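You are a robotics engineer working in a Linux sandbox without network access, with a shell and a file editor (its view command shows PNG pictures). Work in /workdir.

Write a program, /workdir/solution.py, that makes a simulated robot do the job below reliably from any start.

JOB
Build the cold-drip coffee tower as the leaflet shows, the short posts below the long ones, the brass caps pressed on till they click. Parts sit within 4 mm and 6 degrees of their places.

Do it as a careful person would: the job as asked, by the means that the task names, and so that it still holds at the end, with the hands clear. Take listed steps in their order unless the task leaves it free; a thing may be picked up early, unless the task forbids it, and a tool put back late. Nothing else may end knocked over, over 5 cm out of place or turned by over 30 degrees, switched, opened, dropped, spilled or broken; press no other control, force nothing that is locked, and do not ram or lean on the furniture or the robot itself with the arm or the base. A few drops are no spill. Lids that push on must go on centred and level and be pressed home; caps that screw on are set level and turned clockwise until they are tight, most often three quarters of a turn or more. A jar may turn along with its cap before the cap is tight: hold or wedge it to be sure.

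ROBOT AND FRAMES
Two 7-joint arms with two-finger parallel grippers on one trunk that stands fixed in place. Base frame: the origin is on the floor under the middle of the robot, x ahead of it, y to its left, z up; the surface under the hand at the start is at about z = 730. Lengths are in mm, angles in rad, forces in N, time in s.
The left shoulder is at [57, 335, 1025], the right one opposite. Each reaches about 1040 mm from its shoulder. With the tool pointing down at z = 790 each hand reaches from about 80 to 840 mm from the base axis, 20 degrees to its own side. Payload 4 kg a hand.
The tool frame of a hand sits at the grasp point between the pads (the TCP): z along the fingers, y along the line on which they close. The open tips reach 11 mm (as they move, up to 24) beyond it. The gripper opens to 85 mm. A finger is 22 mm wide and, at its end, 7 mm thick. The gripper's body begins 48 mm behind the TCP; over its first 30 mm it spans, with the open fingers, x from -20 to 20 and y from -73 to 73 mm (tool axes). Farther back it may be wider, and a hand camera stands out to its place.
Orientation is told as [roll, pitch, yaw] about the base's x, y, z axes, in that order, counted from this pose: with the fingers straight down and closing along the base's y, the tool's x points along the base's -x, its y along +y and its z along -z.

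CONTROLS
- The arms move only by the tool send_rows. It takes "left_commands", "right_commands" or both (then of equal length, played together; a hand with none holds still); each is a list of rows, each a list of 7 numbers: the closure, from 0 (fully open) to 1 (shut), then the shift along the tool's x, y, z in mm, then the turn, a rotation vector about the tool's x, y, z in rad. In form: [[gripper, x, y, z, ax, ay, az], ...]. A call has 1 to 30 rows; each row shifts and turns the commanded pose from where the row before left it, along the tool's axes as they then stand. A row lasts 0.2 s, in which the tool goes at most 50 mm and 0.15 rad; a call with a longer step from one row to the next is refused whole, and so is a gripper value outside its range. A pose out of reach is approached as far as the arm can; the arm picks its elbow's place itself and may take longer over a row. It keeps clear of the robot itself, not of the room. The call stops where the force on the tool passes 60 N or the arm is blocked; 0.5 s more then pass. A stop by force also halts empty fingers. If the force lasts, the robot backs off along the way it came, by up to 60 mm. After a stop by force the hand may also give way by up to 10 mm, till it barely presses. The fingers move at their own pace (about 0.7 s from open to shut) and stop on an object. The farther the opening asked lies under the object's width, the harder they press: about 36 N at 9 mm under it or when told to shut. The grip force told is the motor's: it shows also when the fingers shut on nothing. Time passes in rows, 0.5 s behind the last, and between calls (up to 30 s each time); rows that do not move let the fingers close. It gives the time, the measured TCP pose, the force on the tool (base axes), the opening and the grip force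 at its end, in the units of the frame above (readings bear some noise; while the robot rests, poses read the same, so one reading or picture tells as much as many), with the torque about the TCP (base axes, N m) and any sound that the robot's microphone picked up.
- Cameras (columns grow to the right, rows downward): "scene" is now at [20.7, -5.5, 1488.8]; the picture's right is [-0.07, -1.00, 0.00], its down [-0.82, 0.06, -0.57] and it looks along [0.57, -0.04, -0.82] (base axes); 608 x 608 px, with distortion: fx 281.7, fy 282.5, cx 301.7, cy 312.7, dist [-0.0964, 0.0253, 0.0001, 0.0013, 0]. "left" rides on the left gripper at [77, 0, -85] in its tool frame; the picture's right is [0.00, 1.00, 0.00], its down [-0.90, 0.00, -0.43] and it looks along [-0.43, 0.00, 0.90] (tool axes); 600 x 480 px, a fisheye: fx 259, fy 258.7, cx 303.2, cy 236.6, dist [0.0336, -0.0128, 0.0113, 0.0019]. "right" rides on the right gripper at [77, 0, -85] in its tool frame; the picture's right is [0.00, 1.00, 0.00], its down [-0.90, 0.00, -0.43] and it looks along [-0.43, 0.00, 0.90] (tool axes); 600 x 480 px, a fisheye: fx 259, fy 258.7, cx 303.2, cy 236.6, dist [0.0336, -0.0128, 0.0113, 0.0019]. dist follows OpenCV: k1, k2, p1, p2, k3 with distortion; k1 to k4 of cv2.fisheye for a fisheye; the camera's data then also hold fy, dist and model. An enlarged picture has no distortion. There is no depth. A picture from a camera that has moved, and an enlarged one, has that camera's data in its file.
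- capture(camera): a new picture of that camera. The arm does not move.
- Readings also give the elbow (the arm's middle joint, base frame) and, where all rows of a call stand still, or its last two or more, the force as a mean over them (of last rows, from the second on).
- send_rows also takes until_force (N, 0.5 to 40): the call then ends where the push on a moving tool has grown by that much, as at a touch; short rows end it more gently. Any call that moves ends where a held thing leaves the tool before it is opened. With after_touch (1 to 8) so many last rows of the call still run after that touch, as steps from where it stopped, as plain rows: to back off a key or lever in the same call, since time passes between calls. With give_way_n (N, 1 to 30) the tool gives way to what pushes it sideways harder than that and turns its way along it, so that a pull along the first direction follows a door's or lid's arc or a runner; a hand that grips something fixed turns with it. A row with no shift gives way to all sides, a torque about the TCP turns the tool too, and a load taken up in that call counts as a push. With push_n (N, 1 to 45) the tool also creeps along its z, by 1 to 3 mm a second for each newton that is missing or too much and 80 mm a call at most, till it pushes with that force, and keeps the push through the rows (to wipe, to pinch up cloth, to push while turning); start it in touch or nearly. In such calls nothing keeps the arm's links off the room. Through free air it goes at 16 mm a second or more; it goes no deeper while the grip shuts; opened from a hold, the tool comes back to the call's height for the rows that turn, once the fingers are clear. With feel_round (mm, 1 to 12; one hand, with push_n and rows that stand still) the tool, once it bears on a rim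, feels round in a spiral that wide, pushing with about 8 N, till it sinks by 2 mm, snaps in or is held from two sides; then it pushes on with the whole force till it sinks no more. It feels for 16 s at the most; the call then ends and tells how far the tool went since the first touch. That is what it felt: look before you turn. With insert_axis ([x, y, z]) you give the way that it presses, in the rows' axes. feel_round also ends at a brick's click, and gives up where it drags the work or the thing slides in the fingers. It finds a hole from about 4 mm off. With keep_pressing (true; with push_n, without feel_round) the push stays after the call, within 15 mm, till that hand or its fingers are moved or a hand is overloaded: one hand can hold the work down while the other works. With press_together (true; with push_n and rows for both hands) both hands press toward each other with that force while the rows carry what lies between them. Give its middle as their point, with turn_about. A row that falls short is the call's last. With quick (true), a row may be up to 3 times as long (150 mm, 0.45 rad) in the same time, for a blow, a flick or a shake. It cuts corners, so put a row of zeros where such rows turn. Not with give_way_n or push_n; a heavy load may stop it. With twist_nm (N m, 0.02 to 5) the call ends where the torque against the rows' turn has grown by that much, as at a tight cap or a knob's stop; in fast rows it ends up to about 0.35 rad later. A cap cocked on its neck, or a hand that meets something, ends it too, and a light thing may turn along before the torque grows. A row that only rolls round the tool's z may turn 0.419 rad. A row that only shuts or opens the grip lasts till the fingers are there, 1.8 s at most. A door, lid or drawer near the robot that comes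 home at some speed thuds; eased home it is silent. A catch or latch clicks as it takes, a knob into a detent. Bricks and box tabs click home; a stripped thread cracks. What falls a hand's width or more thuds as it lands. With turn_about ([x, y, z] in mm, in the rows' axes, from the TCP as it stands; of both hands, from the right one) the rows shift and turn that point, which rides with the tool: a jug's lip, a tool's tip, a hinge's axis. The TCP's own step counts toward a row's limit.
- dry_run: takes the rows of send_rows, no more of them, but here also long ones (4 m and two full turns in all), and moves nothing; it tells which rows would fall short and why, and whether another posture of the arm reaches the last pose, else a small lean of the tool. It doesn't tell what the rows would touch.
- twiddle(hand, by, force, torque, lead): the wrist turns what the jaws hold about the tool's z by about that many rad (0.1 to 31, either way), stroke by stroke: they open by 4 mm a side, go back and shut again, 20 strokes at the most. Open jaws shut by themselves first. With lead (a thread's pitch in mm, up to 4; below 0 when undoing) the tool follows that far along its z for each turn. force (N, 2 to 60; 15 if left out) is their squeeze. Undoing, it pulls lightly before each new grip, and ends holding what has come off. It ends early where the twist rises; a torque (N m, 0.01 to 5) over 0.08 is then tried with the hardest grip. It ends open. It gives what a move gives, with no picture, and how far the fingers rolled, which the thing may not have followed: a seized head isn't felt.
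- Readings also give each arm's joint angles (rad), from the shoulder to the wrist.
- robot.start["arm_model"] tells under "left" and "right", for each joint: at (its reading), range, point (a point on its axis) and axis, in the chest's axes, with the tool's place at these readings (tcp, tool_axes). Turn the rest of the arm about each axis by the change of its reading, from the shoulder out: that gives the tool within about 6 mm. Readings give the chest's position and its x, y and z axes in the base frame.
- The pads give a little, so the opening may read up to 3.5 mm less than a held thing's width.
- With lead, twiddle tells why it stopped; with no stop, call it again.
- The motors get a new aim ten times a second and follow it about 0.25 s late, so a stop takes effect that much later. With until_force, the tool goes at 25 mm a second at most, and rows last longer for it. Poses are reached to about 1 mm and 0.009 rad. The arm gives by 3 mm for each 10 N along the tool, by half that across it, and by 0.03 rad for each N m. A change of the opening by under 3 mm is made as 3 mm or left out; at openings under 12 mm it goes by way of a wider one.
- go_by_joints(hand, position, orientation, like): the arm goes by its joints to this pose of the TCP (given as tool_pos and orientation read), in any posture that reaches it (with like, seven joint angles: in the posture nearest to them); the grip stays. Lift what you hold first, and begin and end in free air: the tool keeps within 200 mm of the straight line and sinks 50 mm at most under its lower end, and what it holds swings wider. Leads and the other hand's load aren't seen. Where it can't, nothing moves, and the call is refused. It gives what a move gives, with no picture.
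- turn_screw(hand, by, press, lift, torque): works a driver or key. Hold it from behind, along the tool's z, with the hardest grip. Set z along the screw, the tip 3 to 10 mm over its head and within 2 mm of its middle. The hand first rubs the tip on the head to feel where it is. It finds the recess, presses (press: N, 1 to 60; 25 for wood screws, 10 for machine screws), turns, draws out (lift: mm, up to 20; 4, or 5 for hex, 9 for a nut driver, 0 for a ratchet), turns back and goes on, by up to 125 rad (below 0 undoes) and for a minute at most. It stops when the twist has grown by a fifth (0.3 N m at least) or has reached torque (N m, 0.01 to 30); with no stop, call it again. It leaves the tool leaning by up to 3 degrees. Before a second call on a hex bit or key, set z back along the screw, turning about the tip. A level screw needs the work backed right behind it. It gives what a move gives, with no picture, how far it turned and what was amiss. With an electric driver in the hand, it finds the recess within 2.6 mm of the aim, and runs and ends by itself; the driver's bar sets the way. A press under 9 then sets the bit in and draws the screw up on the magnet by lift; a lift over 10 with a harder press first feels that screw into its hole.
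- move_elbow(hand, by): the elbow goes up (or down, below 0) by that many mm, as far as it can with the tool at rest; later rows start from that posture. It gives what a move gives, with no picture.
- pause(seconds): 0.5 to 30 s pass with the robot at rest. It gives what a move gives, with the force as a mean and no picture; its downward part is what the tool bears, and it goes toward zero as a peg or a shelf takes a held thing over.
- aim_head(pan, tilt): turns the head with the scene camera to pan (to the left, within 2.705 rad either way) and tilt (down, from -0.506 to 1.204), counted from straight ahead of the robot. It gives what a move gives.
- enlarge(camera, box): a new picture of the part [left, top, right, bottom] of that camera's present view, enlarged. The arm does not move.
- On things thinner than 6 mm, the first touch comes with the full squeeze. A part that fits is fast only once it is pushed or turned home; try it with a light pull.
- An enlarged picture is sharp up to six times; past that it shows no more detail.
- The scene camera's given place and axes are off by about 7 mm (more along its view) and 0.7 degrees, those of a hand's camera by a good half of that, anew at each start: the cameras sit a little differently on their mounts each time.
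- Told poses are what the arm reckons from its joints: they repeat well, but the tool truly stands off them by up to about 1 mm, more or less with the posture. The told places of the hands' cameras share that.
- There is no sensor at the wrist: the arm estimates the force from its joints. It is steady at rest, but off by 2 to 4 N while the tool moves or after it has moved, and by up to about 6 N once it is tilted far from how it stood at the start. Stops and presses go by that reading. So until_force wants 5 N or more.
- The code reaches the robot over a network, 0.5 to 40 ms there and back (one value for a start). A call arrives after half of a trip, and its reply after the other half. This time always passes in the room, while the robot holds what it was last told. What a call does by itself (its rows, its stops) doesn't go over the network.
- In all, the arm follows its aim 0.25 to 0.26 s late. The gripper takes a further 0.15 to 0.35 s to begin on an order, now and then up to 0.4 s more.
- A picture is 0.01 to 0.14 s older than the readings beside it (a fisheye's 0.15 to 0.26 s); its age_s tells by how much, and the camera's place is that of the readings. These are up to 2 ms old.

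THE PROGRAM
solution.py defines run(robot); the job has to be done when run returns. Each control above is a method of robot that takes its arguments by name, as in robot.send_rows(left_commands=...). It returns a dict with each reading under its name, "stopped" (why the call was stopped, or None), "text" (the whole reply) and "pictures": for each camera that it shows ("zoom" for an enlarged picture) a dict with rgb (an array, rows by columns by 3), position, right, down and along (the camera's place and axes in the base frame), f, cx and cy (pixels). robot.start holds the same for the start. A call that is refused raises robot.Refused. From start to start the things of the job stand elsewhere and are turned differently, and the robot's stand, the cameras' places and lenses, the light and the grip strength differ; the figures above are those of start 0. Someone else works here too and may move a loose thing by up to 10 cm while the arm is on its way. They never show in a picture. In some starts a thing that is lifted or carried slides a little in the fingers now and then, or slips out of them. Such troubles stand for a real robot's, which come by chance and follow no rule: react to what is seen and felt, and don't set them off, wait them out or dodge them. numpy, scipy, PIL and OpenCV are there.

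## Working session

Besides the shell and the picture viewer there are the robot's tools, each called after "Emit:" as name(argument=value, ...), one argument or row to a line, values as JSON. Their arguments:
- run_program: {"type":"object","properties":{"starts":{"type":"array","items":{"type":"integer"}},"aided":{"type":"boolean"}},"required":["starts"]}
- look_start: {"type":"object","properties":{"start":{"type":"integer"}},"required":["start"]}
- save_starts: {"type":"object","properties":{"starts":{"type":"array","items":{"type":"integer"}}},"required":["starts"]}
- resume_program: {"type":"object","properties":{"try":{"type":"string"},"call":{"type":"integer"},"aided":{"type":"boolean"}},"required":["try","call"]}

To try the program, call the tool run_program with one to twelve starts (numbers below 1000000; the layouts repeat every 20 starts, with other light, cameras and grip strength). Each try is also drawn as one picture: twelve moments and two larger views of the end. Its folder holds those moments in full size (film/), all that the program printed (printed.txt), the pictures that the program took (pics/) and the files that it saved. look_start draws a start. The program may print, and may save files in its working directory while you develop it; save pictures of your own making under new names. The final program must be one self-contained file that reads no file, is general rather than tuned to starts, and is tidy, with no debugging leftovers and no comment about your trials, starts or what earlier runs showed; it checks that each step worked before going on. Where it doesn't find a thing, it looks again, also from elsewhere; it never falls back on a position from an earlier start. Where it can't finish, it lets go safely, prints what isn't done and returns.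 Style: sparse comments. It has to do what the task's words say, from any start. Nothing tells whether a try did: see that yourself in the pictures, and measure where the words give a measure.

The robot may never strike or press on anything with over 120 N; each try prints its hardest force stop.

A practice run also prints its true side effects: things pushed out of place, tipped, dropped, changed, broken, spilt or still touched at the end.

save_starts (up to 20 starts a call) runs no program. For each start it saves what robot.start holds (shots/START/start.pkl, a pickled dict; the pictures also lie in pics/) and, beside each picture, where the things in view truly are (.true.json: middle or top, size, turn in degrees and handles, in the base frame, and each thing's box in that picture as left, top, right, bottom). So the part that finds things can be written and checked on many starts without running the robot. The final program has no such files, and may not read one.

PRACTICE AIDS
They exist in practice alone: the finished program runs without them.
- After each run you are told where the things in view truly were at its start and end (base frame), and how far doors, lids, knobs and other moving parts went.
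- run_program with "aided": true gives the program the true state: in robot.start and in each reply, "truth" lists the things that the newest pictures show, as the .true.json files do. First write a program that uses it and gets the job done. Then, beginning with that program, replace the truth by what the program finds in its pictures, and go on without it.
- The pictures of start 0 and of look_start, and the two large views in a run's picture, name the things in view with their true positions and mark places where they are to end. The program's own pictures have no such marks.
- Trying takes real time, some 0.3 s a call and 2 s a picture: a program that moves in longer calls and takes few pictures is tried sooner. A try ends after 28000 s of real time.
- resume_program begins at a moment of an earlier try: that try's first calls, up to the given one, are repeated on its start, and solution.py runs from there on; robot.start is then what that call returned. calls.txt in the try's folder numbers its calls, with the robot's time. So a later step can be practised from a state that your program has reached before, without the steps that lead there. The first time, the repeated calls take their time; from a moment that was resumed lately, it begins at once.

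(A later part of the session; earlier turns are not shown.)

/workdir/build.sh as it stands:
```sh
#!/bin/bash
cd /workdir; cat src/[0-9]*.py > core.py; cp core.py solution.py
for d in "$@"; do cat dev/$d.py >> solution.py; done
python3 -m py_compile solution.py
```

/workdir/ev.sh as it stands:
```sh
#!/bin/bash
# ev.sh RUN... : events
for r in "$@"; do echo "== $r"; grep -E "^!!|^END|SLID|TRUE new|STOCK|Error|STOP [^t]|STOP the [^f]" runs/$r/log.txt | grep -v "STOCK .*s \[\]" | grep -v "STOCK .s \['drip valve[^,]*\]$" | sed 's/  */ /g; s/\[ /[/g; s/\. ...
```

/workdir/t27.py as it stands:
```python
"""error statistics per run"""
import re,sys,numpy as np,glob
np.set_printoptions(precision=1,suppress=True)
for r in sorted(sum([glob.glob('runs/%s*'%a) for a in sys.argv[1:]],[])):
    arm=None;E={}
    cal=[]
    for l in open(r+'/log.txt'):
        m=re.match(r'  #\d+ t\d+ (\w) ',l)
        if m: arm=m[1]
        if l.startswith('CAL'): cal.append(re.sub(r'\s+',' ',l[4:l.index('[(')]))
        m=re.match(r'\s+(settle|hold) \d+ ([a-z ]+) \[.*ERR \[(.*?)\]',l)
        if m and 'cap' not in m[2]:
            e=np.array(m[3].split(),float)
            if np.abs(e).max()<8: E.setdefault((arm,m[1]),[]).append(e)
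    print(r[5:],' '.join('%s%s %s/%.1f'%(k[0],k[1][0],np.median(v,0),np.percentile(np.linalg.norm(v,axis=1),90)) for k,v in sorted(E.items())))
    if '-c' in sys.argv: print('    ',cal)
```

```bash
cd /workdir && ls runs/022_start59 | head -50; cat runs/022_start59/printed.txt | tail -5; sed -n 490,520p runs/022_start59/log.txt | cut -c1-200; cat dev/drop.py
```

```text
calls.txt
cameras.pkl
film
film.png
fits.pkl
log.txt
pics
pins.pkl
printed.txt
solution.py
state_0.pkl
state_1.pkl
state_10.pkl
state_10_1.pkl
state_11.pkl
state_12.pkl
state_12_1.pkl
state_13.pkl
state_13_1.pkl
state_13_2.pkl
state_13_3.pkl
state_13_4.pkl
state_13_5.pkl
state_13_6.pkl
state_2.pkl
state_3.pkl
state_4.pkl
state_4_1.pkl
state_5.pkl
state_6.pkl
state_6_1.pkl
state_7.pkl
state_8.pkl
state_9.pkl
views.pkl
Trouble: the brass cap is nowhere to be seen.
Trouble: the brass cap is nowhere to be seen.
Trouble: the brass cap is nowhere to be seen.
Trouble: the brass cap is nowhere to be seen.
Stopped: 7 attempts at a step failed. Not in place: brass cap, drip valve, water flask, flask stopper
    settle 459 brass cap [440.8 366.  739.4] moved [0.4 0.1 0. ] rot [-0.   0.  -0.1] 0.95 ERR [ 11.6 -67.5   0.4] tilt 90/90
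  #460 t935 l rows5 [-0.4  0.1 25.1] [8] at [421.3 363.  758.7] F [ 3.  2. -0.] gap 30.8 g0  
  #461 t936 l rows1 [0. 0. 0.]  at [421.3 363.2 758.7] F [ 2.  2. -1.] gap 18.9 g36  
    settle 462 brass cap [440.4 365.4 739.3] moved [-0.4 -0.6 -0.1] rot [-0.   0.4 -0.2] 0.93 ERR [ 11.2 -68.1   0.4] tilt 90/90
  #463 t939 l rows8 [-10.4  -0.  -59.1]  at [421.5 364.  818.8] F [-1.  0. -2.] gap 18.9 g36  
    hold 464 brass cap [440.5 365.9 799.3] moved [0. 0. 0.] rot [0. 0. 0.] 0.99 0.99 0.99 0.98 ERR [ 11.3 -67.6  60.4] tilt 90/90
  #465 t954 l joints at [422.2 280.2 863.5] F [ 2.  2. -3.] gap 18.9 g36  
!! DROP 465 brass cap [425.6 286.2 836.9]
  #466 t956 l rows1 [0. 0. 0.]  at [422.2 280.  863.5] F [ 2.  2. -3.] gap 34.8 g0  ['heard: thud']
  #467 pause ['heard: thud']
  #468 t959 l rows1 [0. 0. 0.]  at [422.2 280.  863.5] F [ 2.  2. -3.] gap 0.0 g29  
!! call 468 Trouble: the brass cap slipped out of the fingers.
STATE 12_1 call 468 real 1658
  #470 t963 l joints at [619.9 370.3 999.1] F [2. 0. 0.] gap 0.0 g28  
  #471 t965 l joints at [ 701.8  459.3 1305.4] F [ 1. -1. -2.] gap 0.0 g29  
  SCENE 481
  STOCK 2s ['drip valve [ 587. -380.  760.]', 'brass cap LOST']
  SCENE 491
  STOCK 2s ['drip valve [ 587. -380.  760.]', 'brass cap LOST']
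  #492 t978 l joints at [ 508.7  318.9 1050.9] F [ 1. -2. -3.] gap 0.0 g29  
  #493 t983 l joints at [ 270.1  299.8 1042.9] F [ 4.  2. -1.] gap 0.0 g29  
  STOCK 1s ['drip valve [ 587. -380.  760.]', 'brass cap LOST']
  #495 t988 l joints at [ 507.4  314.2 1045.8] F [ 2. -0. -1.] gap 0.0 g29  
  #496 t993 l joints at [ 701.8  458.2 1306.1] F [ 2.  1. -2.] gap 0.0 g29  
  #497 t1003 r joints at [ 605.    28.4 1131.3] F [ 1.  2. -1.] gap 84.8 g0  
  #498 t1005 r joints at [340.9 145.4 952.4] F [ 1.  1. -0.] gap 84.8 g0  
    TRUE new place #499 brass cap [ 686.    8. 1028.] tilt 0 from nearest 580
  STOCK 1s ['drip valve [ 587. -380.  760.]', 'brass cap LOST']
  #500 t1012 r joints at [ 502.8  -70.7 1125.9] F [ 1.  2. -2.] gap 84.8 g0  
  #501 t1016 r joints at [ 514.7 -199.9 1087.6] F [1. 2. 1.] gap 84.8 g0  
  #502 t1019 r joints at [ 356.2 -313.3 1012.9] F [ 1.  2. -0.] gap 84.8 g0  


# ================= practice: drop parts on purpose to exercise the recovery
DROP = dict(rng=None, at=None, steps=None, count=5)
_take = Builder.take
def take(self, part, plan):
    d = DROP
    if d['rng'] is None:
        d['rng'] = np.random.default_rng(int(abs(self.link.robot.start['left_tool_pos'][0]) * 10 + self.link.robot.start['pictures']['scene']['f'] * 100))
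        weights = np.array([2, 1, 1, 1, 1.5, 2, 2, 1, 1, 1, 1.5, 1, 1, 1, 2, 2, 2.])
        d['steps'] = set(d['rng'].choice(17, d['count'], replace=False, p=weights / weights.sum()).tolist()); say('!! DROPS AT', sorted(d['steps']))
    d['at'] = None
    if self.done in d['steps'] and plan.seat.takers:
        d['steps'].remove(self.done); d['at'] = d['rng'].uniform(-0.5, 1)
    _take(self, part, plan)
Builder.take = take
def let_fall(arm):
    DROP['at'] = None; say('!! DROP', N[0], arm.load.shape.name, (arm.tool @ arm.hold)[:3, 3])
    arm.open_to(arm.gap + 16); arm.link.call('pause', seconds=1.0); arm.open_to(0); arm.link.now['stopped'] = 'left the tool'
_move = Arm.move
def move(self, goal, stride=15.0):
    if self.load and DROP['at'] is not None and DROP['at'] < 0:
        _move(self, raised(self.aim, 60 + 80 * DROP['at']), stride); let_fall(self); self.check_load()
    _move(self, goal, stride)
Arm.move = move
_follow = Arm.follow
def follow(self, goal, tool=None):
    if self.load and DROP['at'] is not None:
        route = np.array(find_route(self.side, self.q, goal, self.balls(), self.obstacles(), self.rest, True))
        s = np.r_[0, np.cumsum(np.abs(np.diff(route, axis=0)).max(1))]; at = DROP['at'] * s[-1]
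        stops = [q for q, u in zip(route, s) if u <= at] + [np.array([np.interp(at, s, c) for c in route.T])]
        for a, b in zip(stops, stops[1:]):
            for q in short_legs(self.side, a, b): self.jump(forward(self.side, q)[0], q)
        let_fall(self); self.check_load()
    _follow(self, goal, tool)
Arm.follow = follow
ATTEMPTS = 7
```

View /workdir/runs/022_start59/film.png

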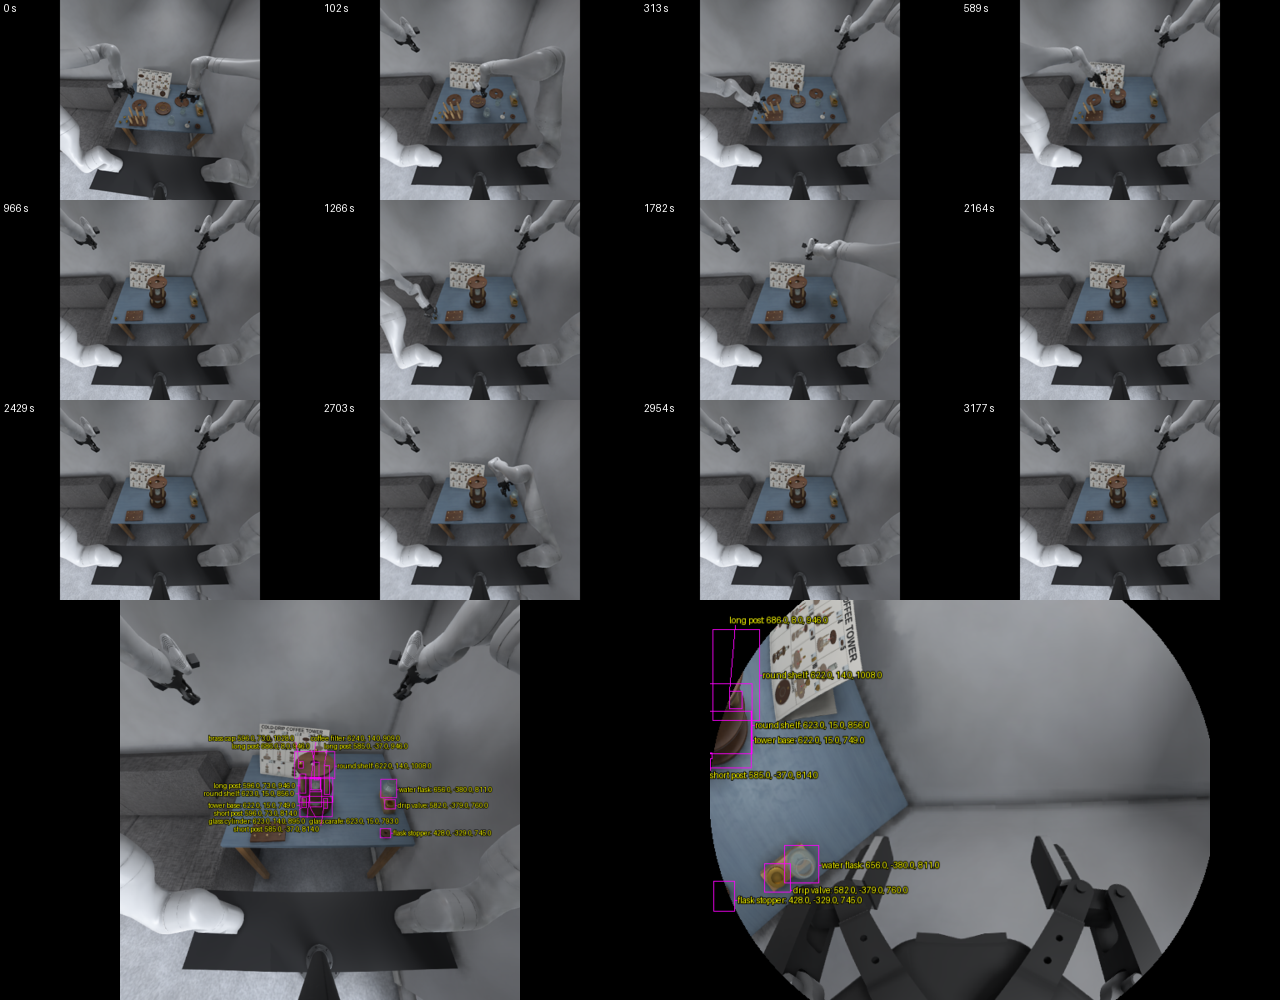

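```bash
cd /workdir && ./build.sh trace && df -h /workdir | tail -1 && du -sh runs
```

```text
/dev/vda        252G  6.6G   75G   9% /
5.1G	runs
```

Emit:
run_program(
  starts=[65,66,67,68,69,70,71,72],
  aided=true,
)

```text
start 65: the program ran to its end; ended at 1207 s after 547 calls; force stops 0; side effects: none; picture: runs/025_start65/film.png
truly, at the start (base frame, mm): tower base middle [534.0, 0.0, 749.0], turned -91.0 degrees; glass carafe middle [353.0, -15.0, 773.0], turned 173.0 degrees; short post middle [323.0, 240.0, 808.0], turned -86.0 degrees; short post middle [327.0, 180.0, 808.0], turned -86.0 degrees; short post middle [331.0, 120.0, 808.0], turned -86.0 degrees; round shelf middle [547.0, 225.0, 736.0], turned -85.0 degrees; long post middle [383.0, 244.0, 828.0], turned -86.0 degrees; long post middle [387.0, 184.0, 828.0], turned -86.0 degrees; long post middle [391.0, 124.0, 828.0], turned -86.0 degrees; round shelf middle [675.0, -198.0, 736.0], turned 6.0 degrees; glass cylinder middle [427.0, -209.0, 775.0], turned 141.0 degrees; coffee filter middle [333.0, -289.0, 772.0], turned 125.0 degrees; drip valve middle [453.0, -415.0, 760.0], turned -82.0 degrees; water flask middle [526.0, -405.0, 811.0], turned -82.0 degrees; flask stopper middle [341.0, -110.0, 745.0], turned -92.0 degrees; brass cap middle [372.0, 324.0, 739.0], turned 155.0 degrees
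truly, at the end (base frame, mm): tower base middle [535.0, -1.0, 749.0], turned -91.0 degrees; glass carafe middle [535.0, -1.0, 793.0], turned 172.0 degrees; short post middle [502.0, -56.0, 814.0], turned -107.0 degrees; short post middle [504.0, 55.0, 814.0], turned -45.0 degrees; short post middle [599.0, -2.0, 814.0], turned -124.0 degrees; round shelf middle [535.0, -1.0, 1008.0], turned -91.0 degrees; long post middle [502.0, -56.0, 946.0], turned -63.0 degrees; long post middle [504.0, 55.0, 946.0], turned -110.0 degrees; long post middle [599.0, -2.0, 946.0], turned -65.0 degrees; round shelf middle [535.0, 0.0, 856.0], turned 29.0 degrees; glass cylinder middle [535.0, 0.0, 895.0], turned 127.0 degrees; coffee filter middle [536.0, -1.0, 909.0], turned 92.0 degrees; drip valve middle [535.0, -1.0, 1006.0], turned 9.0 degrees; water flask middle [536.0, -2.0, 1073.0], turned 67.0 degrees; flask stopper middle [536.0, -1.0, 1135.0], turned -136.0 degrees; brass cap middle [504.0, 55.0, 1028.0], turned 89.0 degrees
The tower is built.

start 66: the program ran to its end; ended at 1085 s after 515 calls; force stops 0; side effects: none; picture: runs/025_start66/film.png
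truly, at the start (base frame, mm): tower base middle [606.0, -2.0, 749.0], turned 1.0 degrees; glass carafe middle [636.0, -189.0, 773.0], turned 164.0 degrees; short post middle [530.0, 266.0, 808.0], turned -87.0 degrees; short post middle [534.0, 206.0, 808.0], turned -87.0 degrees; short post middle [537.0, 146.0, 808.0], turned -87.0 degrees; round shelf middle [741.0, 250.0, 736.0], turned -81.0 degrees; long post middle [590.0, 269.0, 828.0], turned -87.0 degrees; long post middle [593.0, 209.0, 828.0], turned -87.0 degrees; long post middle [597.0, 149.0, 828.0], turned -87.0 degrees; round shelf middle [887.0, -154.0, 736.0], turned 148.0 degrees; glass cylinder middle [545.0, -150.0, 775.0], turned -91.0 degrees; coffee filter middle [650.0, -284.0, 772.0], turned 129.0 degrees; drip valve middle [617.0, -401.0, 754.0], turned 118.0 degrees; water flask middle [858.0, -338.0, 811.0], turned -90.0 degrees; flask stopper middle [517.0, -395.0, 745.0], turned 86.0 degrees; brass cap middle [541.0, 332.0, 739.0], turned 19.0 degrees
truly, at the end (base frame, mm): tower base middle [606.0, -2.0, 749.0], turned 1.0 degrees; glass carafe middle [606.0, -1.0, 793.0], turned 178.0 degrees; short post middle [551.0, -35.0, 814.0], turned 179.0 degrees; short post middle [605.0, 62.0, 814.0], turned -31.0 degrees; short post middle [662.0, -32.0, 814.0], turned -151.0 degrees; round shelf middle [606.0, -1.0, 1008.0], turned -119.0 degrees; long post middle [551.0, -35.0, 946.0], turned -132.0 degrees; long post middle [605.0, 63.0, 946.0], turned -148.0 degrees; long post middle [663.0, -32.0, 946.0], turned -166.0 degrees; round shelf middle [606.0, -1.0, 856.0], turned -119.0 degrees; glass cylinder middle [607.0, -1.0, 895.0], turned -88.0 degrees; coffee filter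 middle [606.0, -1.0, 909.0], turned 143.0 degrees; drip valve middle [606.0, 0.0, 1006.0], turned -148.0 degrees; water flask middle [606.0, 0.0, 1073.0], turned -1.0 degrees; flask stopper middle [605.0, 0.0, 1135.0], turned -135.0 degrees; brass cap middle [605.0, 63.0, 1028.0], turned 80.0 degrees
The tower is built.

start 67: the program ran to its end; ended at 1188 s after 567 calls; force stops 0; side effects: none; picture: runs/025_start67/film.png
truly, at the start (base frame, mm): tower base middle [590.0, 5.0, 749.0], turned -90.0 degrees; glass carafe middle [432.0, -24.0, 773.0], turned 113.0 degrees; short post middle [454.0, 295.0, 808.0], turned -91.0 degrees; short post middle [454.0, 235.0, 808.0], turned -91.0 degrees; short post middle [453.0, 175.0, 808.0], turned -91.0 degrees; round shelf middle [679.0, 274.0, 736.0], turned 2.0 degrees; long post middle [514.0, 294.0, 828.0], turned -91.0 degrees; long post middle [514.0, 234.0, 828.0], turned -91.0 degrees; long post middle [513.0, 174.0, 828.0], turned -91.0 degrees; round shelf middle [711.0, -228.0, 736.0], turned 21.0 degrees; glass cylinder middle [440.0, -243.0, 775.0], turned -162.0 degrees; coffee filter middle [453.0, -123.0, 772.0], turned 61.0 degrees; drip valve middle [598.0, -403.0, 760.0], turned -88.0 degrees; water flask middle [672.0, -400.0, 811.0], turned -88.0 degrees; flask stopper middle [524.0, -238.0, 745.0], turned -60.0 degrees; brass cap middle [641.0, 149.0, 739.0], turned 89.0 degrees
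truly, at the end (base frame, mm): tower base middle [590.0, 4.0, 749.0], turned -90.0 degrees; glass carafe middle [590.0, 5.0, 793.0], turned 100.0 degrees; short post middle [558.0, -51.0, 814.0], turned -153.0 degrees; short post middle [558.0, 60.0, 814.0], turned -168.0 degrees; short post middle [654.0, 4.0, 814.0], turned -123.0 degrees; round shelf middle [590.0, 5.0, 1008.0], turned -90.0 degrees; long post middle [558.0, -52.0, 946.0], turned -106.0 degrees; long post middle [558.0, 60.0, 946.0], turned -133.0 degrees; long post middle [654.0, 4.0, 946.0], turned -74.0 degrees; round shelf middle [590.0, 4.0, 856.0], turned 30.0 degrees; glass cylinder middle [590.0, 4.0, 895.0], turned 167.0 degrees; coffee filter middle [591.0, 4.0, 909.0], turned 44.0 degrees; drip valve middle [590.0, 4.0, 1006.0], turned 5.0 degrees; water flask middle [590.0, 4.0, 1073.0], turned 34.0 degrees; flask stopper middle [589.0, 4.0, 1135.0], turned -118.0 degrees; brass cap middle [654.0, 4.0, 1028.0], turned -71.0 degrees
Trouble: the brass cap slipped out of the fingers.
The tower is built.

start 68: the program ran to its end; ended at 1490 s after 662 calls; force stops 0; side effects: none; picture: runs/025_start68/film.png
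truly, at the start (base frame, mm): tower base middle [490.0, 5.0, 749.0], turned -90.0 degrees; glass carafe middle [316.0, 73.0, 773.0], turned 29.0 degrees; short post middle [355.0, 280.0, 808.0], turned -90.0 degrees; short post middle [355.0, 220.0, 808.0], turned -90.0 degrees; short post middle [355.0, 160.0, 808.0], turned -90.0 degrees; round shelf middle [555.0, 220.0, 736.0], turned -75.0 degrees; long post middle [415.0, 280.0, 828.0], turned -90.0 degrees; long post middle [415.0, 220.0, 828.0], turned -90.0 degrees; long post middle [415.0, 160.0, 828.0], turned -90.0 degrees; round shelf middle [551.0, -201.0, 736.0], turned -93.0 degrees; glass cylinder middle [339.0, -230.0, 775.0], turned -161.0 degrees; coffee filter middle [406.0, -144.0, 772.0], turned 128.0 degrees; drip valve middle [546.0, -410.0, 760.0], turned -69.0 degrees; water flask middle [615.0, -384.0, 811.0], turned -69.0 degrees; flask stopper middle [405.0, -375.0, 745.0], turned -142.0 degrees; brass cap middle [512.0, 390.0, 739.0], turned -168.0 degrees
truly, at the end (base frame, mm): tower base middle [490.0, 5.0, 749.0], turned -90.0 degrees; glass carafe middle [490.0, 4.0, 793.0], turned -3.0 degrees; short post middle [554.0, 5.0, 814.0], turned -13.0 degrees; short post middle [458.0, 60.0, 814.0], turned -165.0 degrees; short post middle [458.0, -51.0, 814.0], turned 118.0 degrees; round shelf middle [491.0, 4.0, 856.0], turned -90.0 degrees; long post middle [554.0, 5.0, 946.0], turned -77.0 degrees; long post middle [458.0, 60.0, 946.0], turned -92.0 degrees; long post middle [459.0, -51.0, 946.0], turned -92.0 degrees; round shelf middle [491.0, 5.0, 1008.0], turned -90.0 degrees; glass cylinder middle [491.0, 4.0, 895.0], turned 141.0 degrees; coffee filter middle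 [491.0, 3.0, 909.0], turned 130.0 degrees; drip valve middle [491.0, 6.0, 1006.0], turned 9.0 degrees; water flask middle [491.0, 6.0, 1073.0], turned 64.0 degrees; flask stopper middle [491.0, 6.0, 1135.0], turned -29.0 degrees; brass cap middle [458.0, 60.0, 1028.0], turned 74.0 degrees
Trouble: the brass cap slipped out of the fingers.
Trouble: the brass cap slipped out of the fingers.
Trouble: the flask stopper slipped out of the fingers.
The tower is built.

start 69: the program ran to its end; ended at 1348 s after 620 calls; force stops 0; side effects: none; picture: runs/025_start69/film.png
truly, at the start (base frame, mm): tower base middle [690.0, -45.0, 749.0], turned -90.0 degrees; glass carafe middle [538.0, -37.0, 773.0], turned -23.0 degrees; short post middle [551.0, 230.0, 808.0], turned -89.0 degrees; short post middle [552.0, 170.0, 808.0], turned -89.0 degrees; short post middle [554.0, 110.0, 808.0], turned -89.0 degrees; round shelf middle [765.0, 180.0, 736.0], turned -75.0 degrees; long post middle [611.0, 231.0, 828.0], turned -89.0 degrees; long post middle [612.0, 171.0, 828.0], turned -89.0 degrees; long post middle [614.0, 111.0, 828.0], turned -89.0 degrees; round shelf middle [794.0, -244.0, 736.0], turned -92.0 degrees; glass cylinder middle [568.0, -338.0, 775.0], turned -95.0 degrees; coffee filter middle [545.0, -160.0, 772.0], turned -42.0 degrees; drip valve middle [651.0, -450.0, 760.0], turned -92.0 degrees; water flask middle [725.0, -452.0, 811.0], turned -92.0 degrees; flask stopper middle [533.0, -438.0, 745.0], turned -121.0 degrees; brass cap middle [523.0, 384.0, 739.0], turned -162.0 degrees
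truly, at the end (base frame, mm): tower base middle [690.0, -45.0, 749.0], turned -90.0 degrees; glass carafe middle [690.0, -45.0, 793.0], turned -21.0 degrees; short post middle [658.0, -101.0, 814.0], turned -137.0 degrees; short post middle [658.0, 10.0, 814.0], turned -162.0 degrees; short post middle [754.0, -45.0, 814.0], turned -136.0 degrees; round shelf middle [690.0, -45.0, 1008.0], turned -90.0 degrees; long post middle [658.0, -101.0, 946.0], turned -89.0 degrees; long post middle [658.0, 10.0, 946.0], turned -151.0 degrees; long post middle [754.0, -45.0, 946.0], turned -136.0 degrees; round shelf middle [690.0, -45.0, 856.0], turned -90.0 degrees; glass cylinder middle [689.0, -45.0, 895.0], turned -35.0 degrees; coffee filter middle [688.0, -45.0, 909.0], turned -55.0 degrees; drip valve middle [690.0, -44.0, 1006.0], turned 12.0 degrees; water flask middle [690.0, -44.0, 1073.0], turned -15.0 degrees; flask stopper middle [690.0, -44.0, 1135.0], turned 3.0 degrees; brass cap middle [658.0, 10.0, 1028.0], turned 90.0 degrees
Trouble: the round shelf is not where it was.
Trouble: the brass cap slipped out of the fingers.
Trouble: the drip valve slipped out of the fingers.
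Trouble: the flask stopper slipped out of the fingers.
The tower is built.

start 70: the program ran to its end; ended at 1130 s after 543 calls; force stops 0; side effects: none; picture: runs/025_start70/film.png
truly, at the start (base frame, mm): tower base middle [682.0, -99.0, 749.0], turned -87.0 degrees; glass carafe middle [458.0, -93.0, 773.0], turned 69.0 degrees; short post middle [439.0, 175.0, 808.0], turned -99.0 degrees; short post middle [430.0, 115.0, 808.0], turned -99.0 degrees; short post middle [420.0, 56.0, 808.0], turned -99.0 degrees; round shelf middle [670.0, 116.0, 736.0], turned -87.0 degrees; long post middle [498.0, 165.0, 828.0], turned -99.0 degrees; long post middle [489.0, 106.0, 828.0], turned -99.0 degrees; long post middle [480.0, 47.0, 828.0], turned -99.0 degrees; round shelf middle [687.0, -337.0, 736.0], turned -89.0 degrees; glass cylinder middle [543.0, -248.0, 775.0], turned -60.0 degrees; coffee filter middle [536.0, -354.0, 772.0], turned 48.0 degrees; drip valve middle [446.0, -367.0, 754.0], turned 18.0 degrees; water flask middle [637.0, -465.0, 811.0], turned -90.0 degrees; flask stopper middle [523.0, -555.0, 745.0], turned -22.0 degrees; brass cap middle [527.0, 246.0, 739.0], turned 153.0 degrees
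truly, at the end (base frame, mm): tower base middle [682.0, -99.0, 749.0], turned -87.0 degrees; glass carafe middle [682.0, -99.0, 793.0], turned -2.0 degrees; short post middle [746.0, -96.0, 814.0], turned -14.0 degrees; short post middle [654.0, -156.0, 814.0], turned -116.0 degrees; short post middle [647.0, -46.0, 814.0], turned -129.0 degrees; round shelf middle [683.0, -99.0, 1008.0], turned -87.0 degrees; long post middle [746.0, -96.0, 946.0], turned -70.0 degrees; long post middle [654.0, -156.0, 946.0], turned -86.0 degrees; long post middle [648.0, -46.0, 946.0], turned -71.0 degrees; round shelf middle [683.0, -99.0, 856.0], turned -87.0 degrees; glass cylinder middle [683.0, -99.0, 895.0], turned -89.0 degrees; coffee filter middle [682.0, -99.0, 909.0], turned 49.0 degrees; drip valve middle [683.0, -99.0, 1006.0], turned -157.0 degrees; water flask middle [683.0, -100.0, 1073.0], turned 3.0 degrees; flask stopper middle [682.0, -100.0, 1135.0], turned 57.0 degrees; brass cap middle [654.0, -156.0, 1028.0], turned 110.0 degrees
Trouble: the round shelf is not where it was.
The tower is built.

start 71: the program ran to its end; ended at 1183 s after 566 calls; force stops 0; side effects: none; picture: runs/025_start71/film.png
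truly, at the start (base frame, mm): tower base middle [649.0, 7.0, 749.0], turned -86.0 degrees; glass carafe middle [572.0, -170.0, 773.0], turned -98.0 degrees; short post middle [532.0, 288.0, 808.0], turned -89.0 degrees; short post middle [533.0, 228.0, 808.0], turned -89.0 degrees; short post middle [535.0, 168.0, 808.0], turned -89.0 degrees; round shelf middle [765.0, 245.0, 736.0], turned -77.0 degrees; long post middle [592.0, 289.0, 828.0], turned -89.0 degrees; long post middle [593.0, 229.0, 828.0], turned -89.0 degrees; long post middle [595.0, 169.0, 828.0], turned -89.0 degrees; round shelf middle [774.0, -228.0, 736.0], turned -178.0 degrees; glass cylinder middle [615.0, -292.0, 775.0], turned -93.0 degrees; coffee filter middle [519.0, -264.0, 772.0], turned -70.0 degrees; drip valve middle [689.0, -395.0, 760.0], turned -95.0 degrees; water flask middle [763.0, -401.0, 811.0], turned -95.0 degrees; flask stopper middle [569.0, -401.0, 745.0], turned -57.0 degrees; brass cap middle [649.0, 438.0, 739.0], turned -160.0 degrees
truly, at the end (base frame, mm): tower base middle [649.0, 7.0, 749.0], turned -86.0 degrees; glass carafe middle [649.0, 7.0, 793.0], turned -64.0 degrees; short post middle [613.0, 60.0, 814.0], turned -85.0 degrees; short post middle [621.0, -51.0, 814.0], turned 152.0 degrees; short post middle [713.0, 11.0, 814.0], turned -128.0 degrees; round shelf middle [649.0, 7.0, 1008.0], turned -86.0 degrees; long post middle [613.0, 59.0, 946.0], turned -100.0 degrees; long post middle [621.0, -51.0, 946.0], turned -145.0 degrees; long post middle [713.0, 11.0, 946.0], turned -142.0 degrees; round shelf middle [650.0, 7.0, 856.0], turned -86.0 degrees; glass cylinder middle [650.0, 7.0, 895.0], turned -41.0 degrees; coffee filter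 middle [651.0, 8.0, 909.0], turned -128.0 degrees; drip valve middle [649.0, 8.0, 1006.0], turned -33.0 degrees; water flask middle [649.0, 8.0, 1073.0], turned -1.0 degrees; flask stopper middle [649.0, 7.0, 1135.0], turned 69.0 degrees; brass cap middle [621.0, -51.0, 1028.0], turned 169.0 degrees
Trouble: the round shelf slipped out of the fingers.
Trouble: the brass cap slipped out of the fingers.
The tower is built.

start 72: the program ran to its end; ended at 1397 s after 639 calls; force stops 0; side effects: none; picture: runs/025_start72/film.png
truly, at the start (base frame, mm): tower base middle [590.0, 5.0, 749.0], turned -90.0 degrees; glass carafe middle [535.0, -236.0, 773.0], turned 111.0 degrees; short post middle [416.0, 308.0, 808.0], turned -85.0 degrees; short post middle [421.0, 249.0, 808.0], turned -85.0 degrees; short post middle [427.0, 189.0, 808.0], turned -85.0 degrees; round shelf middle [635.0, 240.0, 736.0], turned -87.0 degrees; long post middle [476.0, 314.0, 828.0], turned -85.0 degrees; long post middle [481.0, 254.0, 828.0], turned -85.0 degrees; long post middle [487.0, 194.0, 828.0], turned -85.0 degrees; round shelf middle [692.0, -193.0, 736.0], turned 9.0 degrees; glass cylinder middle [448.0, -134.0, 775.0], turned 16.0 degrees; coffee filter middle [457.0, -330.0, 772.0], turned -158.0 degrees; drip valve middle [735.0, -376.0, 754.0], turned 169.0 degrees; water flask middle [636.0, -370.0, 811.0], turned -90.0 degrees; flask stopper middle [446.0, -427.0, 745.0], turned -153.0 degrees; brass cap middle [630.0, 389.0, 739.0], turned -111.0 degrees
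truly, at the end (base frame, mm): tower base middle [590.0, 5.0, 749.0], turned -90.0 degrees; glass carafe middle [591.0, 5.0, 793.0], turned 98.0 degrees; short post middle [559.0, 60.0, 814.0], turned -105.0 degrees; short post middle [559.0, -51.0, 814.0], turned 137.0 degrees; short post middle [655.0, 4.0, 814.0], turned -132.0 degrees; round shelf middle [591.0, 5.0, 1008.0], turned 150.0 degrees; long post middle [559.0, 60.0, 946.0], turned -103.0 degrees; long post middle [559.0, -50.0, 946.0], turned -140.0 degrees; long post middle [654.0, 5.0, 946.0], turned -72.0 degrees; round shelf middle [591.0, 5.0, 856.0], turned 30.0 degrees; glass cylinder middle [591.0, 5.0, 895.0], turned -14.0 degrees; coffee filter middle [592.0, 6.0, 909.0], turned -96.0 degrees; drip valve middle [591.0, 5.0, 1006.0], turned 93.0 degrees; water flask middle [592.0, 4.0, 1073.0], turned 33.0 degrees; flask stopper middle [592.0, 5.0, 1135.0], turned -17.0 degrees; brass cap middle [654.0, 5.0, 1028.0], turned 92.0 degrees
Trouble: the round shelf slipped out of the fingers.
Trouble: the round shelf slipped out of the fingers.
Trouble: the brass cap slipped out of the fingers.
The tower is built.
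```

```bash
cd /workdir; for r in runs/025*; do echo "== $r"; grep -B5 "slipped" $r/log.txt | sed 's/  */ /g' | grep -v "^ settle" | cut -c1-190; done
```

```text
== runs/025_start65
== runs/025_start66
== runs/025_start67
 #364 t757 l rows1 [0. 0. 0.] at [631.1 256.2 757.7] F [ 1. -1. 1.] gap 18.3 g42 
 #366 t760 l rows8 [-20.5 -0. -56.4] at [631.1 256.8 817.8] F [ 1. -1. 1.] gap 0.0 g32 STOP the held thing left the tool; the commanded pose is now the measured o 
 #367 t761 l rows1 [0. 0. 0.] at [631.2 256.6 817.8] F [ 1. -1. 0.] gap 30.8 g0 
 #368 t762 l rows4 [ 0. 0. -60.] at [610.6 256.6 874. ] F [ 1. -0. 0.] gap 30.8 g0 
!! call 368 Trouble: the brass cap slipped out of the fingers.
== runs/025_start68
 #376 t800 l rows1 [0. 0. 0.] at [519.4 391.9 757.9] F [ 0. -1. 0.] gap 18.9 g34 
 #378 t803 l rows8 [-20.5 -0. -56.4] at [519.8 391.7 817.3] F [-0. 1. -1.] gap 18.9 g34 
 hold 379 brass cap [497.4 387.4 798.6] moved [0. 0. 0.] rot [ 0. -0. -0.] 0.96 0.96 0.95 0.95 ERR [-1.6 0.2 0.7] tilt 90/90
 #380 t815 l joints at [510.8 367.3 835. ] F [ 0. -1. -0.] gap 0.0 g27 STOP the held thing left the tool; the commanded pose is now the measured o 
!! call 380 Trouble: the brass cap slipped out of the fingers.
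--
 #446 t953 l rows1 [0. 0. 0.] at [412.9 391.8 757.4] F [-1. 0. 0.] gap 18.9 g34 
 #448 t956 l rows8 [-20.5 -0. -56.4] at [413. 391.9 817.3] F [ 1. -0. -2.] gap 18.9 g34 
 hold 449 brass cap [408.5 369.3 799.5] moved [0. 0. 0.] rot [-0. -0. -0.] 0.87 0.87 0.88 0.84 ERR [ -47.3 322.4 -228.5] tilt 0/90
 #450 t968 l joints at [525.3 334.1 911.9] F [ 0. -2. 1.] gap 0.0 g28 STOP the held thing left the tool; the commanded pose is now the measured o ['heard: thud']
!! call 450 Trouble: the brass cap slipped out of the fingers.
--
 #603 t1323 r rows1 [0. 0. 0.] at [ 407.7 -364.4 772.6] F [ 0. -2. -1.] gap 14.0 g34 
 #605 t1325 r rows8 [ 30. 0. -52.] at [ 408.1 -364.3 808.5] F [ 0. -4. -4.] gap 0.0 g24 STOP the held thing left the tool; the commanded pose is now the measured o 
 #606 t1327 r rows1 [0. 0. 0.] at [ 408.1 -364.2 808.5] F [ 0. -4. -4.] gap 26.0 g0 
 #607 t1328 r rows5 [ 0. 0. -60.] at [ 415.2 -334.9 860.8] F [ 0. -1. -4.] gap 26.0 g0 
!! call 607 Trouble: the flask stopper slipped out of the fingers.
== runs/025_start69
 #409 t850 l rows1 [0. 0. 0.] at [505.4 291.2 757.9] F [-1. -2. -0.] gap 18.9 g41 
 #411 t852 l rows8 [-20.5 -0. -56.4] at [505. 291.1 805.9] F [-1. -1. -1.] gap 0.0 g34 STOP the held thing left the tool; the commanded pose is now the measured o 
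 #412 t853 l rows1 [0. 0. 0.] at [505. 291.1 805.9] F [-1. -1. -1.] gap 30.9 g0 
 #413 t855 l rows5 [ -0. -0. -60.] at [501.5 270.1 862. ] F [-1. 0. -1.] gap 30.9 g0 
!! call 413 Trouble: the brass cap slipped out of the fingers.
--
 #473 t978 r rows1 [0. 0. 0.] at [ 643.8 -448. 791.3] F [ 1. -1. 1.] gap 50.4 g42 
 #475 t981 r rows8 [ 25.4 0. -54.4] at [ 644.3 -447.4 838.3] F [ 1. -1. -2.] gap 28.3 g2 STOP the held thing left the tool; the commanded pose is now the measured o 
 #476 t983 r rows1 [0. 0. 0.] at [ 644. -447.4 838.3] F [ 1. -1. -2.] gap 64.5 g0 
 #477 t984 r rows4 [ -0. 0. -60.] at [ 619.6 -440.9 892.9] F [-0. -1. -1.] gap 64.5 g0 
!! call 477 Trouble: the drip valve slipped out of the fingers.
--
 #568 t1216 r rows1 [0. 0. 0.] at [ 538.4 -430. 773. ] F [-1. -1. 0.] gap 13.7 g42 
 #570 t1219 r rows8 [ 30. 0. -52.] at [ 538.6 -429.8 832.3] F [-0. -2. -1.] gap 13.7 g42 
 hold 571 flask stopper [ 531.6 -435.9 789.6] moved [ 0. -0. 0.] rot [ 0. -0. -0.] 0.92 0.92 0.92 0.93 ERR [-0.5 1.1 -0.4] tilt 0/0
 #572 t1223 r joints at [ 570.4 -399.1 857.8] F [-1. -2. -0.] gap 0.0 g34 STOP the held thing left the tool; the commanded pose is now the measured o 
!! call 572 Trouble: the flask stopper slipped out of the fingers.
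== runs/025_start70
== runs/025_start71
 #159 t344 r rows1 [0. 0. 0.] at [ 723. -217.2 747.5] F [ 0. -0. 2.] gap 68.0 g34 
 #161 t346 r rows8 [ 0. 0. -60.] at [ 723.1 -216.8 790.4] F [-0. -1. -2.] gap 35.6 g2 STOP the held thing left the tool; the commanded pose is now the measured o 
 #162 t348 r rows1 [0. 0. 0.] at [ 723. -216.7 790.7] F [ 0. -2. -2.] gap 85.2 g0 
 #163 t350 r rows4 [ 0. 0. -60.] at [ 722.7 -216.7 850.7] F [ 1. -0. 0.] gap 85.2 g0 
!! call 163 Trouble: the round shelf slipped out of the fingers.
--
 #428 t890 l rows1 [0. 0. 0.] at [600.5 374.1 757.4] F [-2. 2. 2.] gap 18.9 g35 
 #430 t893 l rows8 [-20.5 -0. -56.4] at [600.6 373.8 799.3] F [ 2. 2. -2.] gap 0.0 g28 STOP the held thing left the tool; the commanded pose is now the measured o 
 #431 t894 l rows1 [0. 0. 0.] at [600.5 373.8 799.3] F [ 2. 2. -2.] gap 30.8 g0 
 #432 t896 l rows4 [ 0. -0. -60.] at [610.3 391.9 855.9] F [-2. 1. -1.] gap 30.8 g0 
!! call 432 Trouble: the brass cap slipped out of the fingers.
== runs/025_start72
 #164 t353 r rows1 [0. 0. 0.] at [ 641.7 -188.1 747.6] F [1. 0. 6.] gap 68.0 g40 
 #166 t356 r rows8 [ 0. 0. -60.] at [ 642.4 -188.5 807.6] F [-0. 1. 0.] gap 39.5 g2 STOP the held thing left the tool; the commanded pose is now the measured o 
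 #167 t358 r rows1 [0. 0. 0.] at [ 642.2 -188.4 807.7] F [-0. 1. 0.] gap 85.1 g0 
 #168 t359 r rows4 [ -0. 0. -60.] at [ 642. -188.7 868.2] F [0. 1. 1.] gap 85.1 g0 
!! call 168 Trouble: the round shelf slipped out of the fingers.
--
 #349 t724 l rows1 [0. 0. 0.] at [587.2 224.5 747.6] F [-1. 1. -0.] gap 68.0 g40 
 #351 t727 l rows8 [ 0. 0. -60.] at [588.2 224.5 800. ] F [ 1. 1. -2.] gap 32.3 g2 STOP the held thing left the tool; the commanded pose is now the measured o 
 #352 t729 l rows1 [0. 0. 0.] at [588.1 224.4 800.4] F [ 0. 2. -1.] gap 85.1 g0 
 #353 t730 l rows4 [ -0. 0. -60.] at [587.4 224.6 860.4] F [-1. -1. -2.] gap 85.1 g0 
!! call 353 Trouble: the round shelf slipped out of the fingers.
--
 #480 t1039 l rows8 [ 15.5 0. -58. ] at [444.6 106.5 817.6] F [ 0. 1. -4.] gap 18.6 g41 
 hold 481 brass cap [440.9 108.1 799.4] moved [-0. 0. 0.] rot [0. 0. 0.] 0.96 0.94 0.94 0.94 ERR [-201.1 98.6 -228.6] tilt 0/90
 #482 t1047 l joints at [425.3 199.3 836.3] F [-1. 0. -2.] gap 18.6 g41 
 #483 t1056 l joints at [593.8 225.1 819.1] F [-2. 2. -2.] gap 0.0 g33 STOP the held thing left the tool; the commanded pose is now the measured o 
!! call 483 Trouble: the brass cap slipped out of the fingers.
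```

```bash
cd /workdir && ./ev.sh $(cd runs; ls -d 025*) | grep -v "TRUE new" | cut -c1-170; python3 t27.py 025 2>&1 | tail -40
```

```text
== 025_start65
!! REFUSED 449 go_by_joints was refused: it found no way there; nothing moved 
!! call 545 The tower is built.
END real 2391 clock 1206.5 
== 025_start66
 SLID 158 round shelf [879.8 -157.1 783.3] moved [-1.9 -1.1 -3 ] rot [0.3 0.1 -1.4] 0.33 0.58 0.90 0.90 ERR [-1.1 0.8 -0.7] tilt 2/1
 SLID 213 coffee filter [604.8 -0.4 868.6] moved [-0.8 -0.3 1.9] rot [-0.6 0.8 0 ] 0.64 0.72 0.80 0.88 ERR [-0.8 0.8 1.1] tilt 0/1
!! REFUSED 475 go_by_joints was refused: it found no way there; nothing moved 
!! call 513 The tower is built.
END real 2177 clock 1084.5 
== 025_start67
 #366 t760 l rows8 [-20.5 -0 -56.4] at [631.1 256.8 817.8] F [1 -1 1] gap 0.0 g32 STOP the held thing left the tool; the commanded pose is now the mea
!! call 368 Trouble: the brass cap slipped out of the fingers.
 STOCK 2s ['drip valve [608 -408 760]', 'brass cap [611 217 739] lying']
!! REFUSED 470 go_by_joints was refused: it found no way there; nothing moved 
 SLID 553 flask stopper [590.3 -64.2 1138.1] moved [-0.5 -1.9 -12 ] rot [-5.5 1.3 0 ] 0.59 0.76 0.80 0.90 ERR [-1.4 -1.8 -6 ] tilt 1/6
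 SLID 562 flask stopper [588.5 2.8 1121.2] moved [-0 -0.2 6.3] rot [1.9 -0.5 -0 ] 0.57 0.75 0.90 0.90 ERR [-0.6 -0.7 0.2] tilt 3/2
!! call 565 The tower is built.
END real 2359 clock 1188.1 
== 025_start68
 #380 t815 l joints at [510.8 367.3 835 ] F [0 -1 -0] gap 0.0 g27 STOP the held thing left the tool; the commanded pose is now the measured o 
!! call 380 Trouble: the brass cap slipped out of the fingers.
 STOCK 1s ['brass cap [563 376 739] lying']
 #450 t968 l joints at [525.3 334.1 911.9] F [0 -2 1] gap 0.0 g28 STOP the held thing left the tool; the commanded pose is now the measured o ['heard:
!! call 450 Trouble: the brass cap slipped out of the fingers.
 STOCK 1s ['brass cap [416 384 739] lying']
 SLID 518 drip valve [545.6 -408.9 794.3] moved [1.7 -0.3 5.8] rot [-0 -0.2 -0 ] 0.50 0.55 0.95 0.94 ERR [-0.5 1.1 0.3] tilt 0/0
!! REFUSED 566 go_by_joints was refused: it found no way there; nothing moved 
 #605 t1325 r rows8 [30 0 -52] at [408.1 -364.3 808.5] F [0 -4 -4] gap 0.0 g24 STOP the held thing left the tool; the commanded pose is now the measur
!! call 607 Trouble: the flask stopper slipped out of the fingers.
 STOCK 1s ['flask stopper [402 -373 745]']
!! call 660 The tower is built.
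END real 2802 clock 1489.7 
== 025_start69
!! call 305 Trouble: the round shelf is not where it was.
 STOCK 3s ['round shelf [772 263 736]', 'drip valve [656 -454 760]']
 #411 t852 l rows8 [-20.5 -0 -56.4] at [505 291.1 805.9] F [-1 -1 -1] gap 0.0 g34 STOP the held thing left the tool; the commanded pose is now the mea
!! call 413 Trouble: the brass cap slipped out of the fingers.
 STOCK 3s ['drip valve [656 -454 760]', 'brass cap [506 303 739] lying']
 #475 t981 r rows8 [25.4 0 -54.4] at [644.3 -447.4 838.3] F [1 -1 -2] gap 28.3 g2 STOP the held thing left the tool; the commanded pose is now the mea
!! call 477 Trouble: the drip valve slipped out of the fingers.
!! REFUSED 541 go_by_joints was refused: it found no way there; nothing moved 
 #572 t1223 r joints at [570.4 -399.1 857.8] F [-1 -2 -0] gap 0.0 g34 STOP the held thing left the tool; the commanded pose is now the measured o 
!! call 572 Trouble: the flask stopper slipped out of the fingers.
 STOCK 1s ['flask stopper [569 -410 745]']
!! call 618 The tower is built.
END real 2531 clock 1347.6 
== 025_start70
 SLID 149 short post [655.1 -156.6 749.4] moved [-0.2 -0.1 -3.2] rot [-0 -0 0] 0.36 0.72 0.77 0.77 ERR [0.9 0.5 -0.6] tilt 0/0
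!! call 185 Trouble: the round shelf is not where it was.
 STOCK 2s ['round shelf [749 -332 736]']
 SLID 210 round shelf [702.7 -133.8 896.1] moved [-0.4 -0 -4.1] rot [-0 -0 -0] 0.29 0.85 0.86 0.85 ERR [-0.3 -0.8 0.1] tilt 1/0
!! REFUSED 446 go_by_joints was refused: it found no way there; nothing moved 
!! REFUSED 500 go_by_joints was refused: it found no way there; nothing moved 
!! REFUSED 501 go_by_joints was refused: it found no way there; nothing moved 
!! call 539 The tower is built.
END real 2342 clock 1129.9 
== 025_start71
 #161 t346 r rows8 [0 0 -60] at [723.1 -216.8 790.4] F [-0 -1 -2] gap 35.6 g2 STOP the held thing left the tool; the commanded pose is now the measure
!! call 163 Trouble: the round shelf slipped out of the fingers.
 STOCK 2s ['round shelf [774 -228 736]', 'drip valve [696 -398 760]']
 #430 t893 l rows8 [-20.5 -0 -56.4] at [600.6 373.8 799.3] F [2 2 -2] gap 0.0 g28 STOP the held thing left the tool; the commanded pose is now the mea
!! call 432 Trouble: the brass cap slipped out of the fingers.
 STOCK 2s ['drip valve [696 -398 760]', 'brass cap [590 352 739] lying']
 SLID 473 brass cap [611.2 59.4 1036.1] moved [-0.3 -1.4 -2.2] rot [0.1 0.3 0 ] 0.77 0.65 0.90 0.84 ERR [-9.8 110.4 21.4] tilt 0/0
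!! REFUSED 527 go_by_joints was refused: it found no way there; nothing moved 
!! call 564 The tower is built.
END real 2255 clock 1182.6 
== 025_start72
 #166 t356 r rows8 [0 0 -60] at [642.4 -188.5 807.6] F [-0 1 0] gap 39.5 g2 STOP the held thing left the tool; the commanded pose is now the measured 
!! call 168 Trouble: the round shelf slipped out of the fingers.
 STOCK 6s ['round shelf [687 -194 736]']
 SLID 257 coffee filter [545.7 5.2 997 ] moved [-0 0.3 -5.1] rot [0 0 -0] 0.72 0.92 0.93 0.92 ERR [0.8 -0.7 -0.5] tilt 0/0
 #351 t727 l rows8 [0 0 -60] at [588.2 224.5 800 ] F [1 1 -2] gap 32.3 g2 STOP the held thing left the tool; the commanded pose is now the measured o 
!! call 353 Trouble: the round shelf slipped out of the fingers.
 STOCK 6s ['round shelf [634 240 736]']
 #483 t1056 l joints at [593.8 225.1 819.1] F [-2 2 -2] gap 0.0 g33 STOP the held thing left the tool; the commanded pose is now the measured o 
!! call 483 Trouble: the brass cap slipped out of the fingers.
 STOCK 1s ['brass cap [562 220 739] lying']
!! REFUSED 597 go_by_joints was refused: it found no way there; nothing moved 
!! REFUSED 598 go_by_joints was refused: it found no way there; nothing moved 
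!! call 636 The tower is built.
END real 2602 clock 1396.9 
025_start65 lh [ 0.  -0.1 -0.1]/0.9 ls [ 0.1 -0.4  0. ]/7.0 rh [ 0.2 -0.6 -0.1]/1.2 rs [ 0.3 -0.5  0. ]/6.1
025_start66 lh [-0.6  0.2 -0.1]/1.4 ls [-0.8  0.2  0. ]/8.2 rh [-0.5  0.2  0. ]/1.5 rs [-0.4  0.7  0. ]/6.2
025_start67 lh [ 1.  -0.5  0.1]/1.7 ls [ 1.2 -0.4  0. ]/7.1 rh [-0.6 -1.2 -0.1]/2.1 rs [-0.5 -1.   0. ]/6.9
025_start68 lh [-0.3  0.9 -0.1]/1.6 ls [-0.5  1.   0. ]/7.2 rh [0.1 0.1 0. ]/1.3 rs [0.4 0.5 0. ]/5.8
025_start69 lh [-0.9 -0.2  0. ]/1.6 ls [-0.8 -0.4  0. ]/7.1 rh [-1.2  0.9 -0.2]/2.0 rs [-1.2  1.   0. ]/7.3
025_start70 lh [1.2 0.6 0. ]/1.9 ls [0.8 0.5 0. ]/7.7 rh [-0.3 -0.9 -0.1]/1.4 rs [-0.1 -0.5  0. ]/6.9
025_start71 lh [-0.2 -0.9  0. ]/1.2 ls [-0.1 -0.9  0. ]/7.0 rh [-1.2 -0.2 -0.1]/2.1 rs [-1.3  0.4  0. ]/7.3
025_start72 lh [0.2 0.6 0.2]/1.3 ls [0.3 0.7 0. ]/7.0 rh [ 1.  -0.4 -0.1]/1.5 rs [ 0.9 -0.2  0. ]/7.1
```

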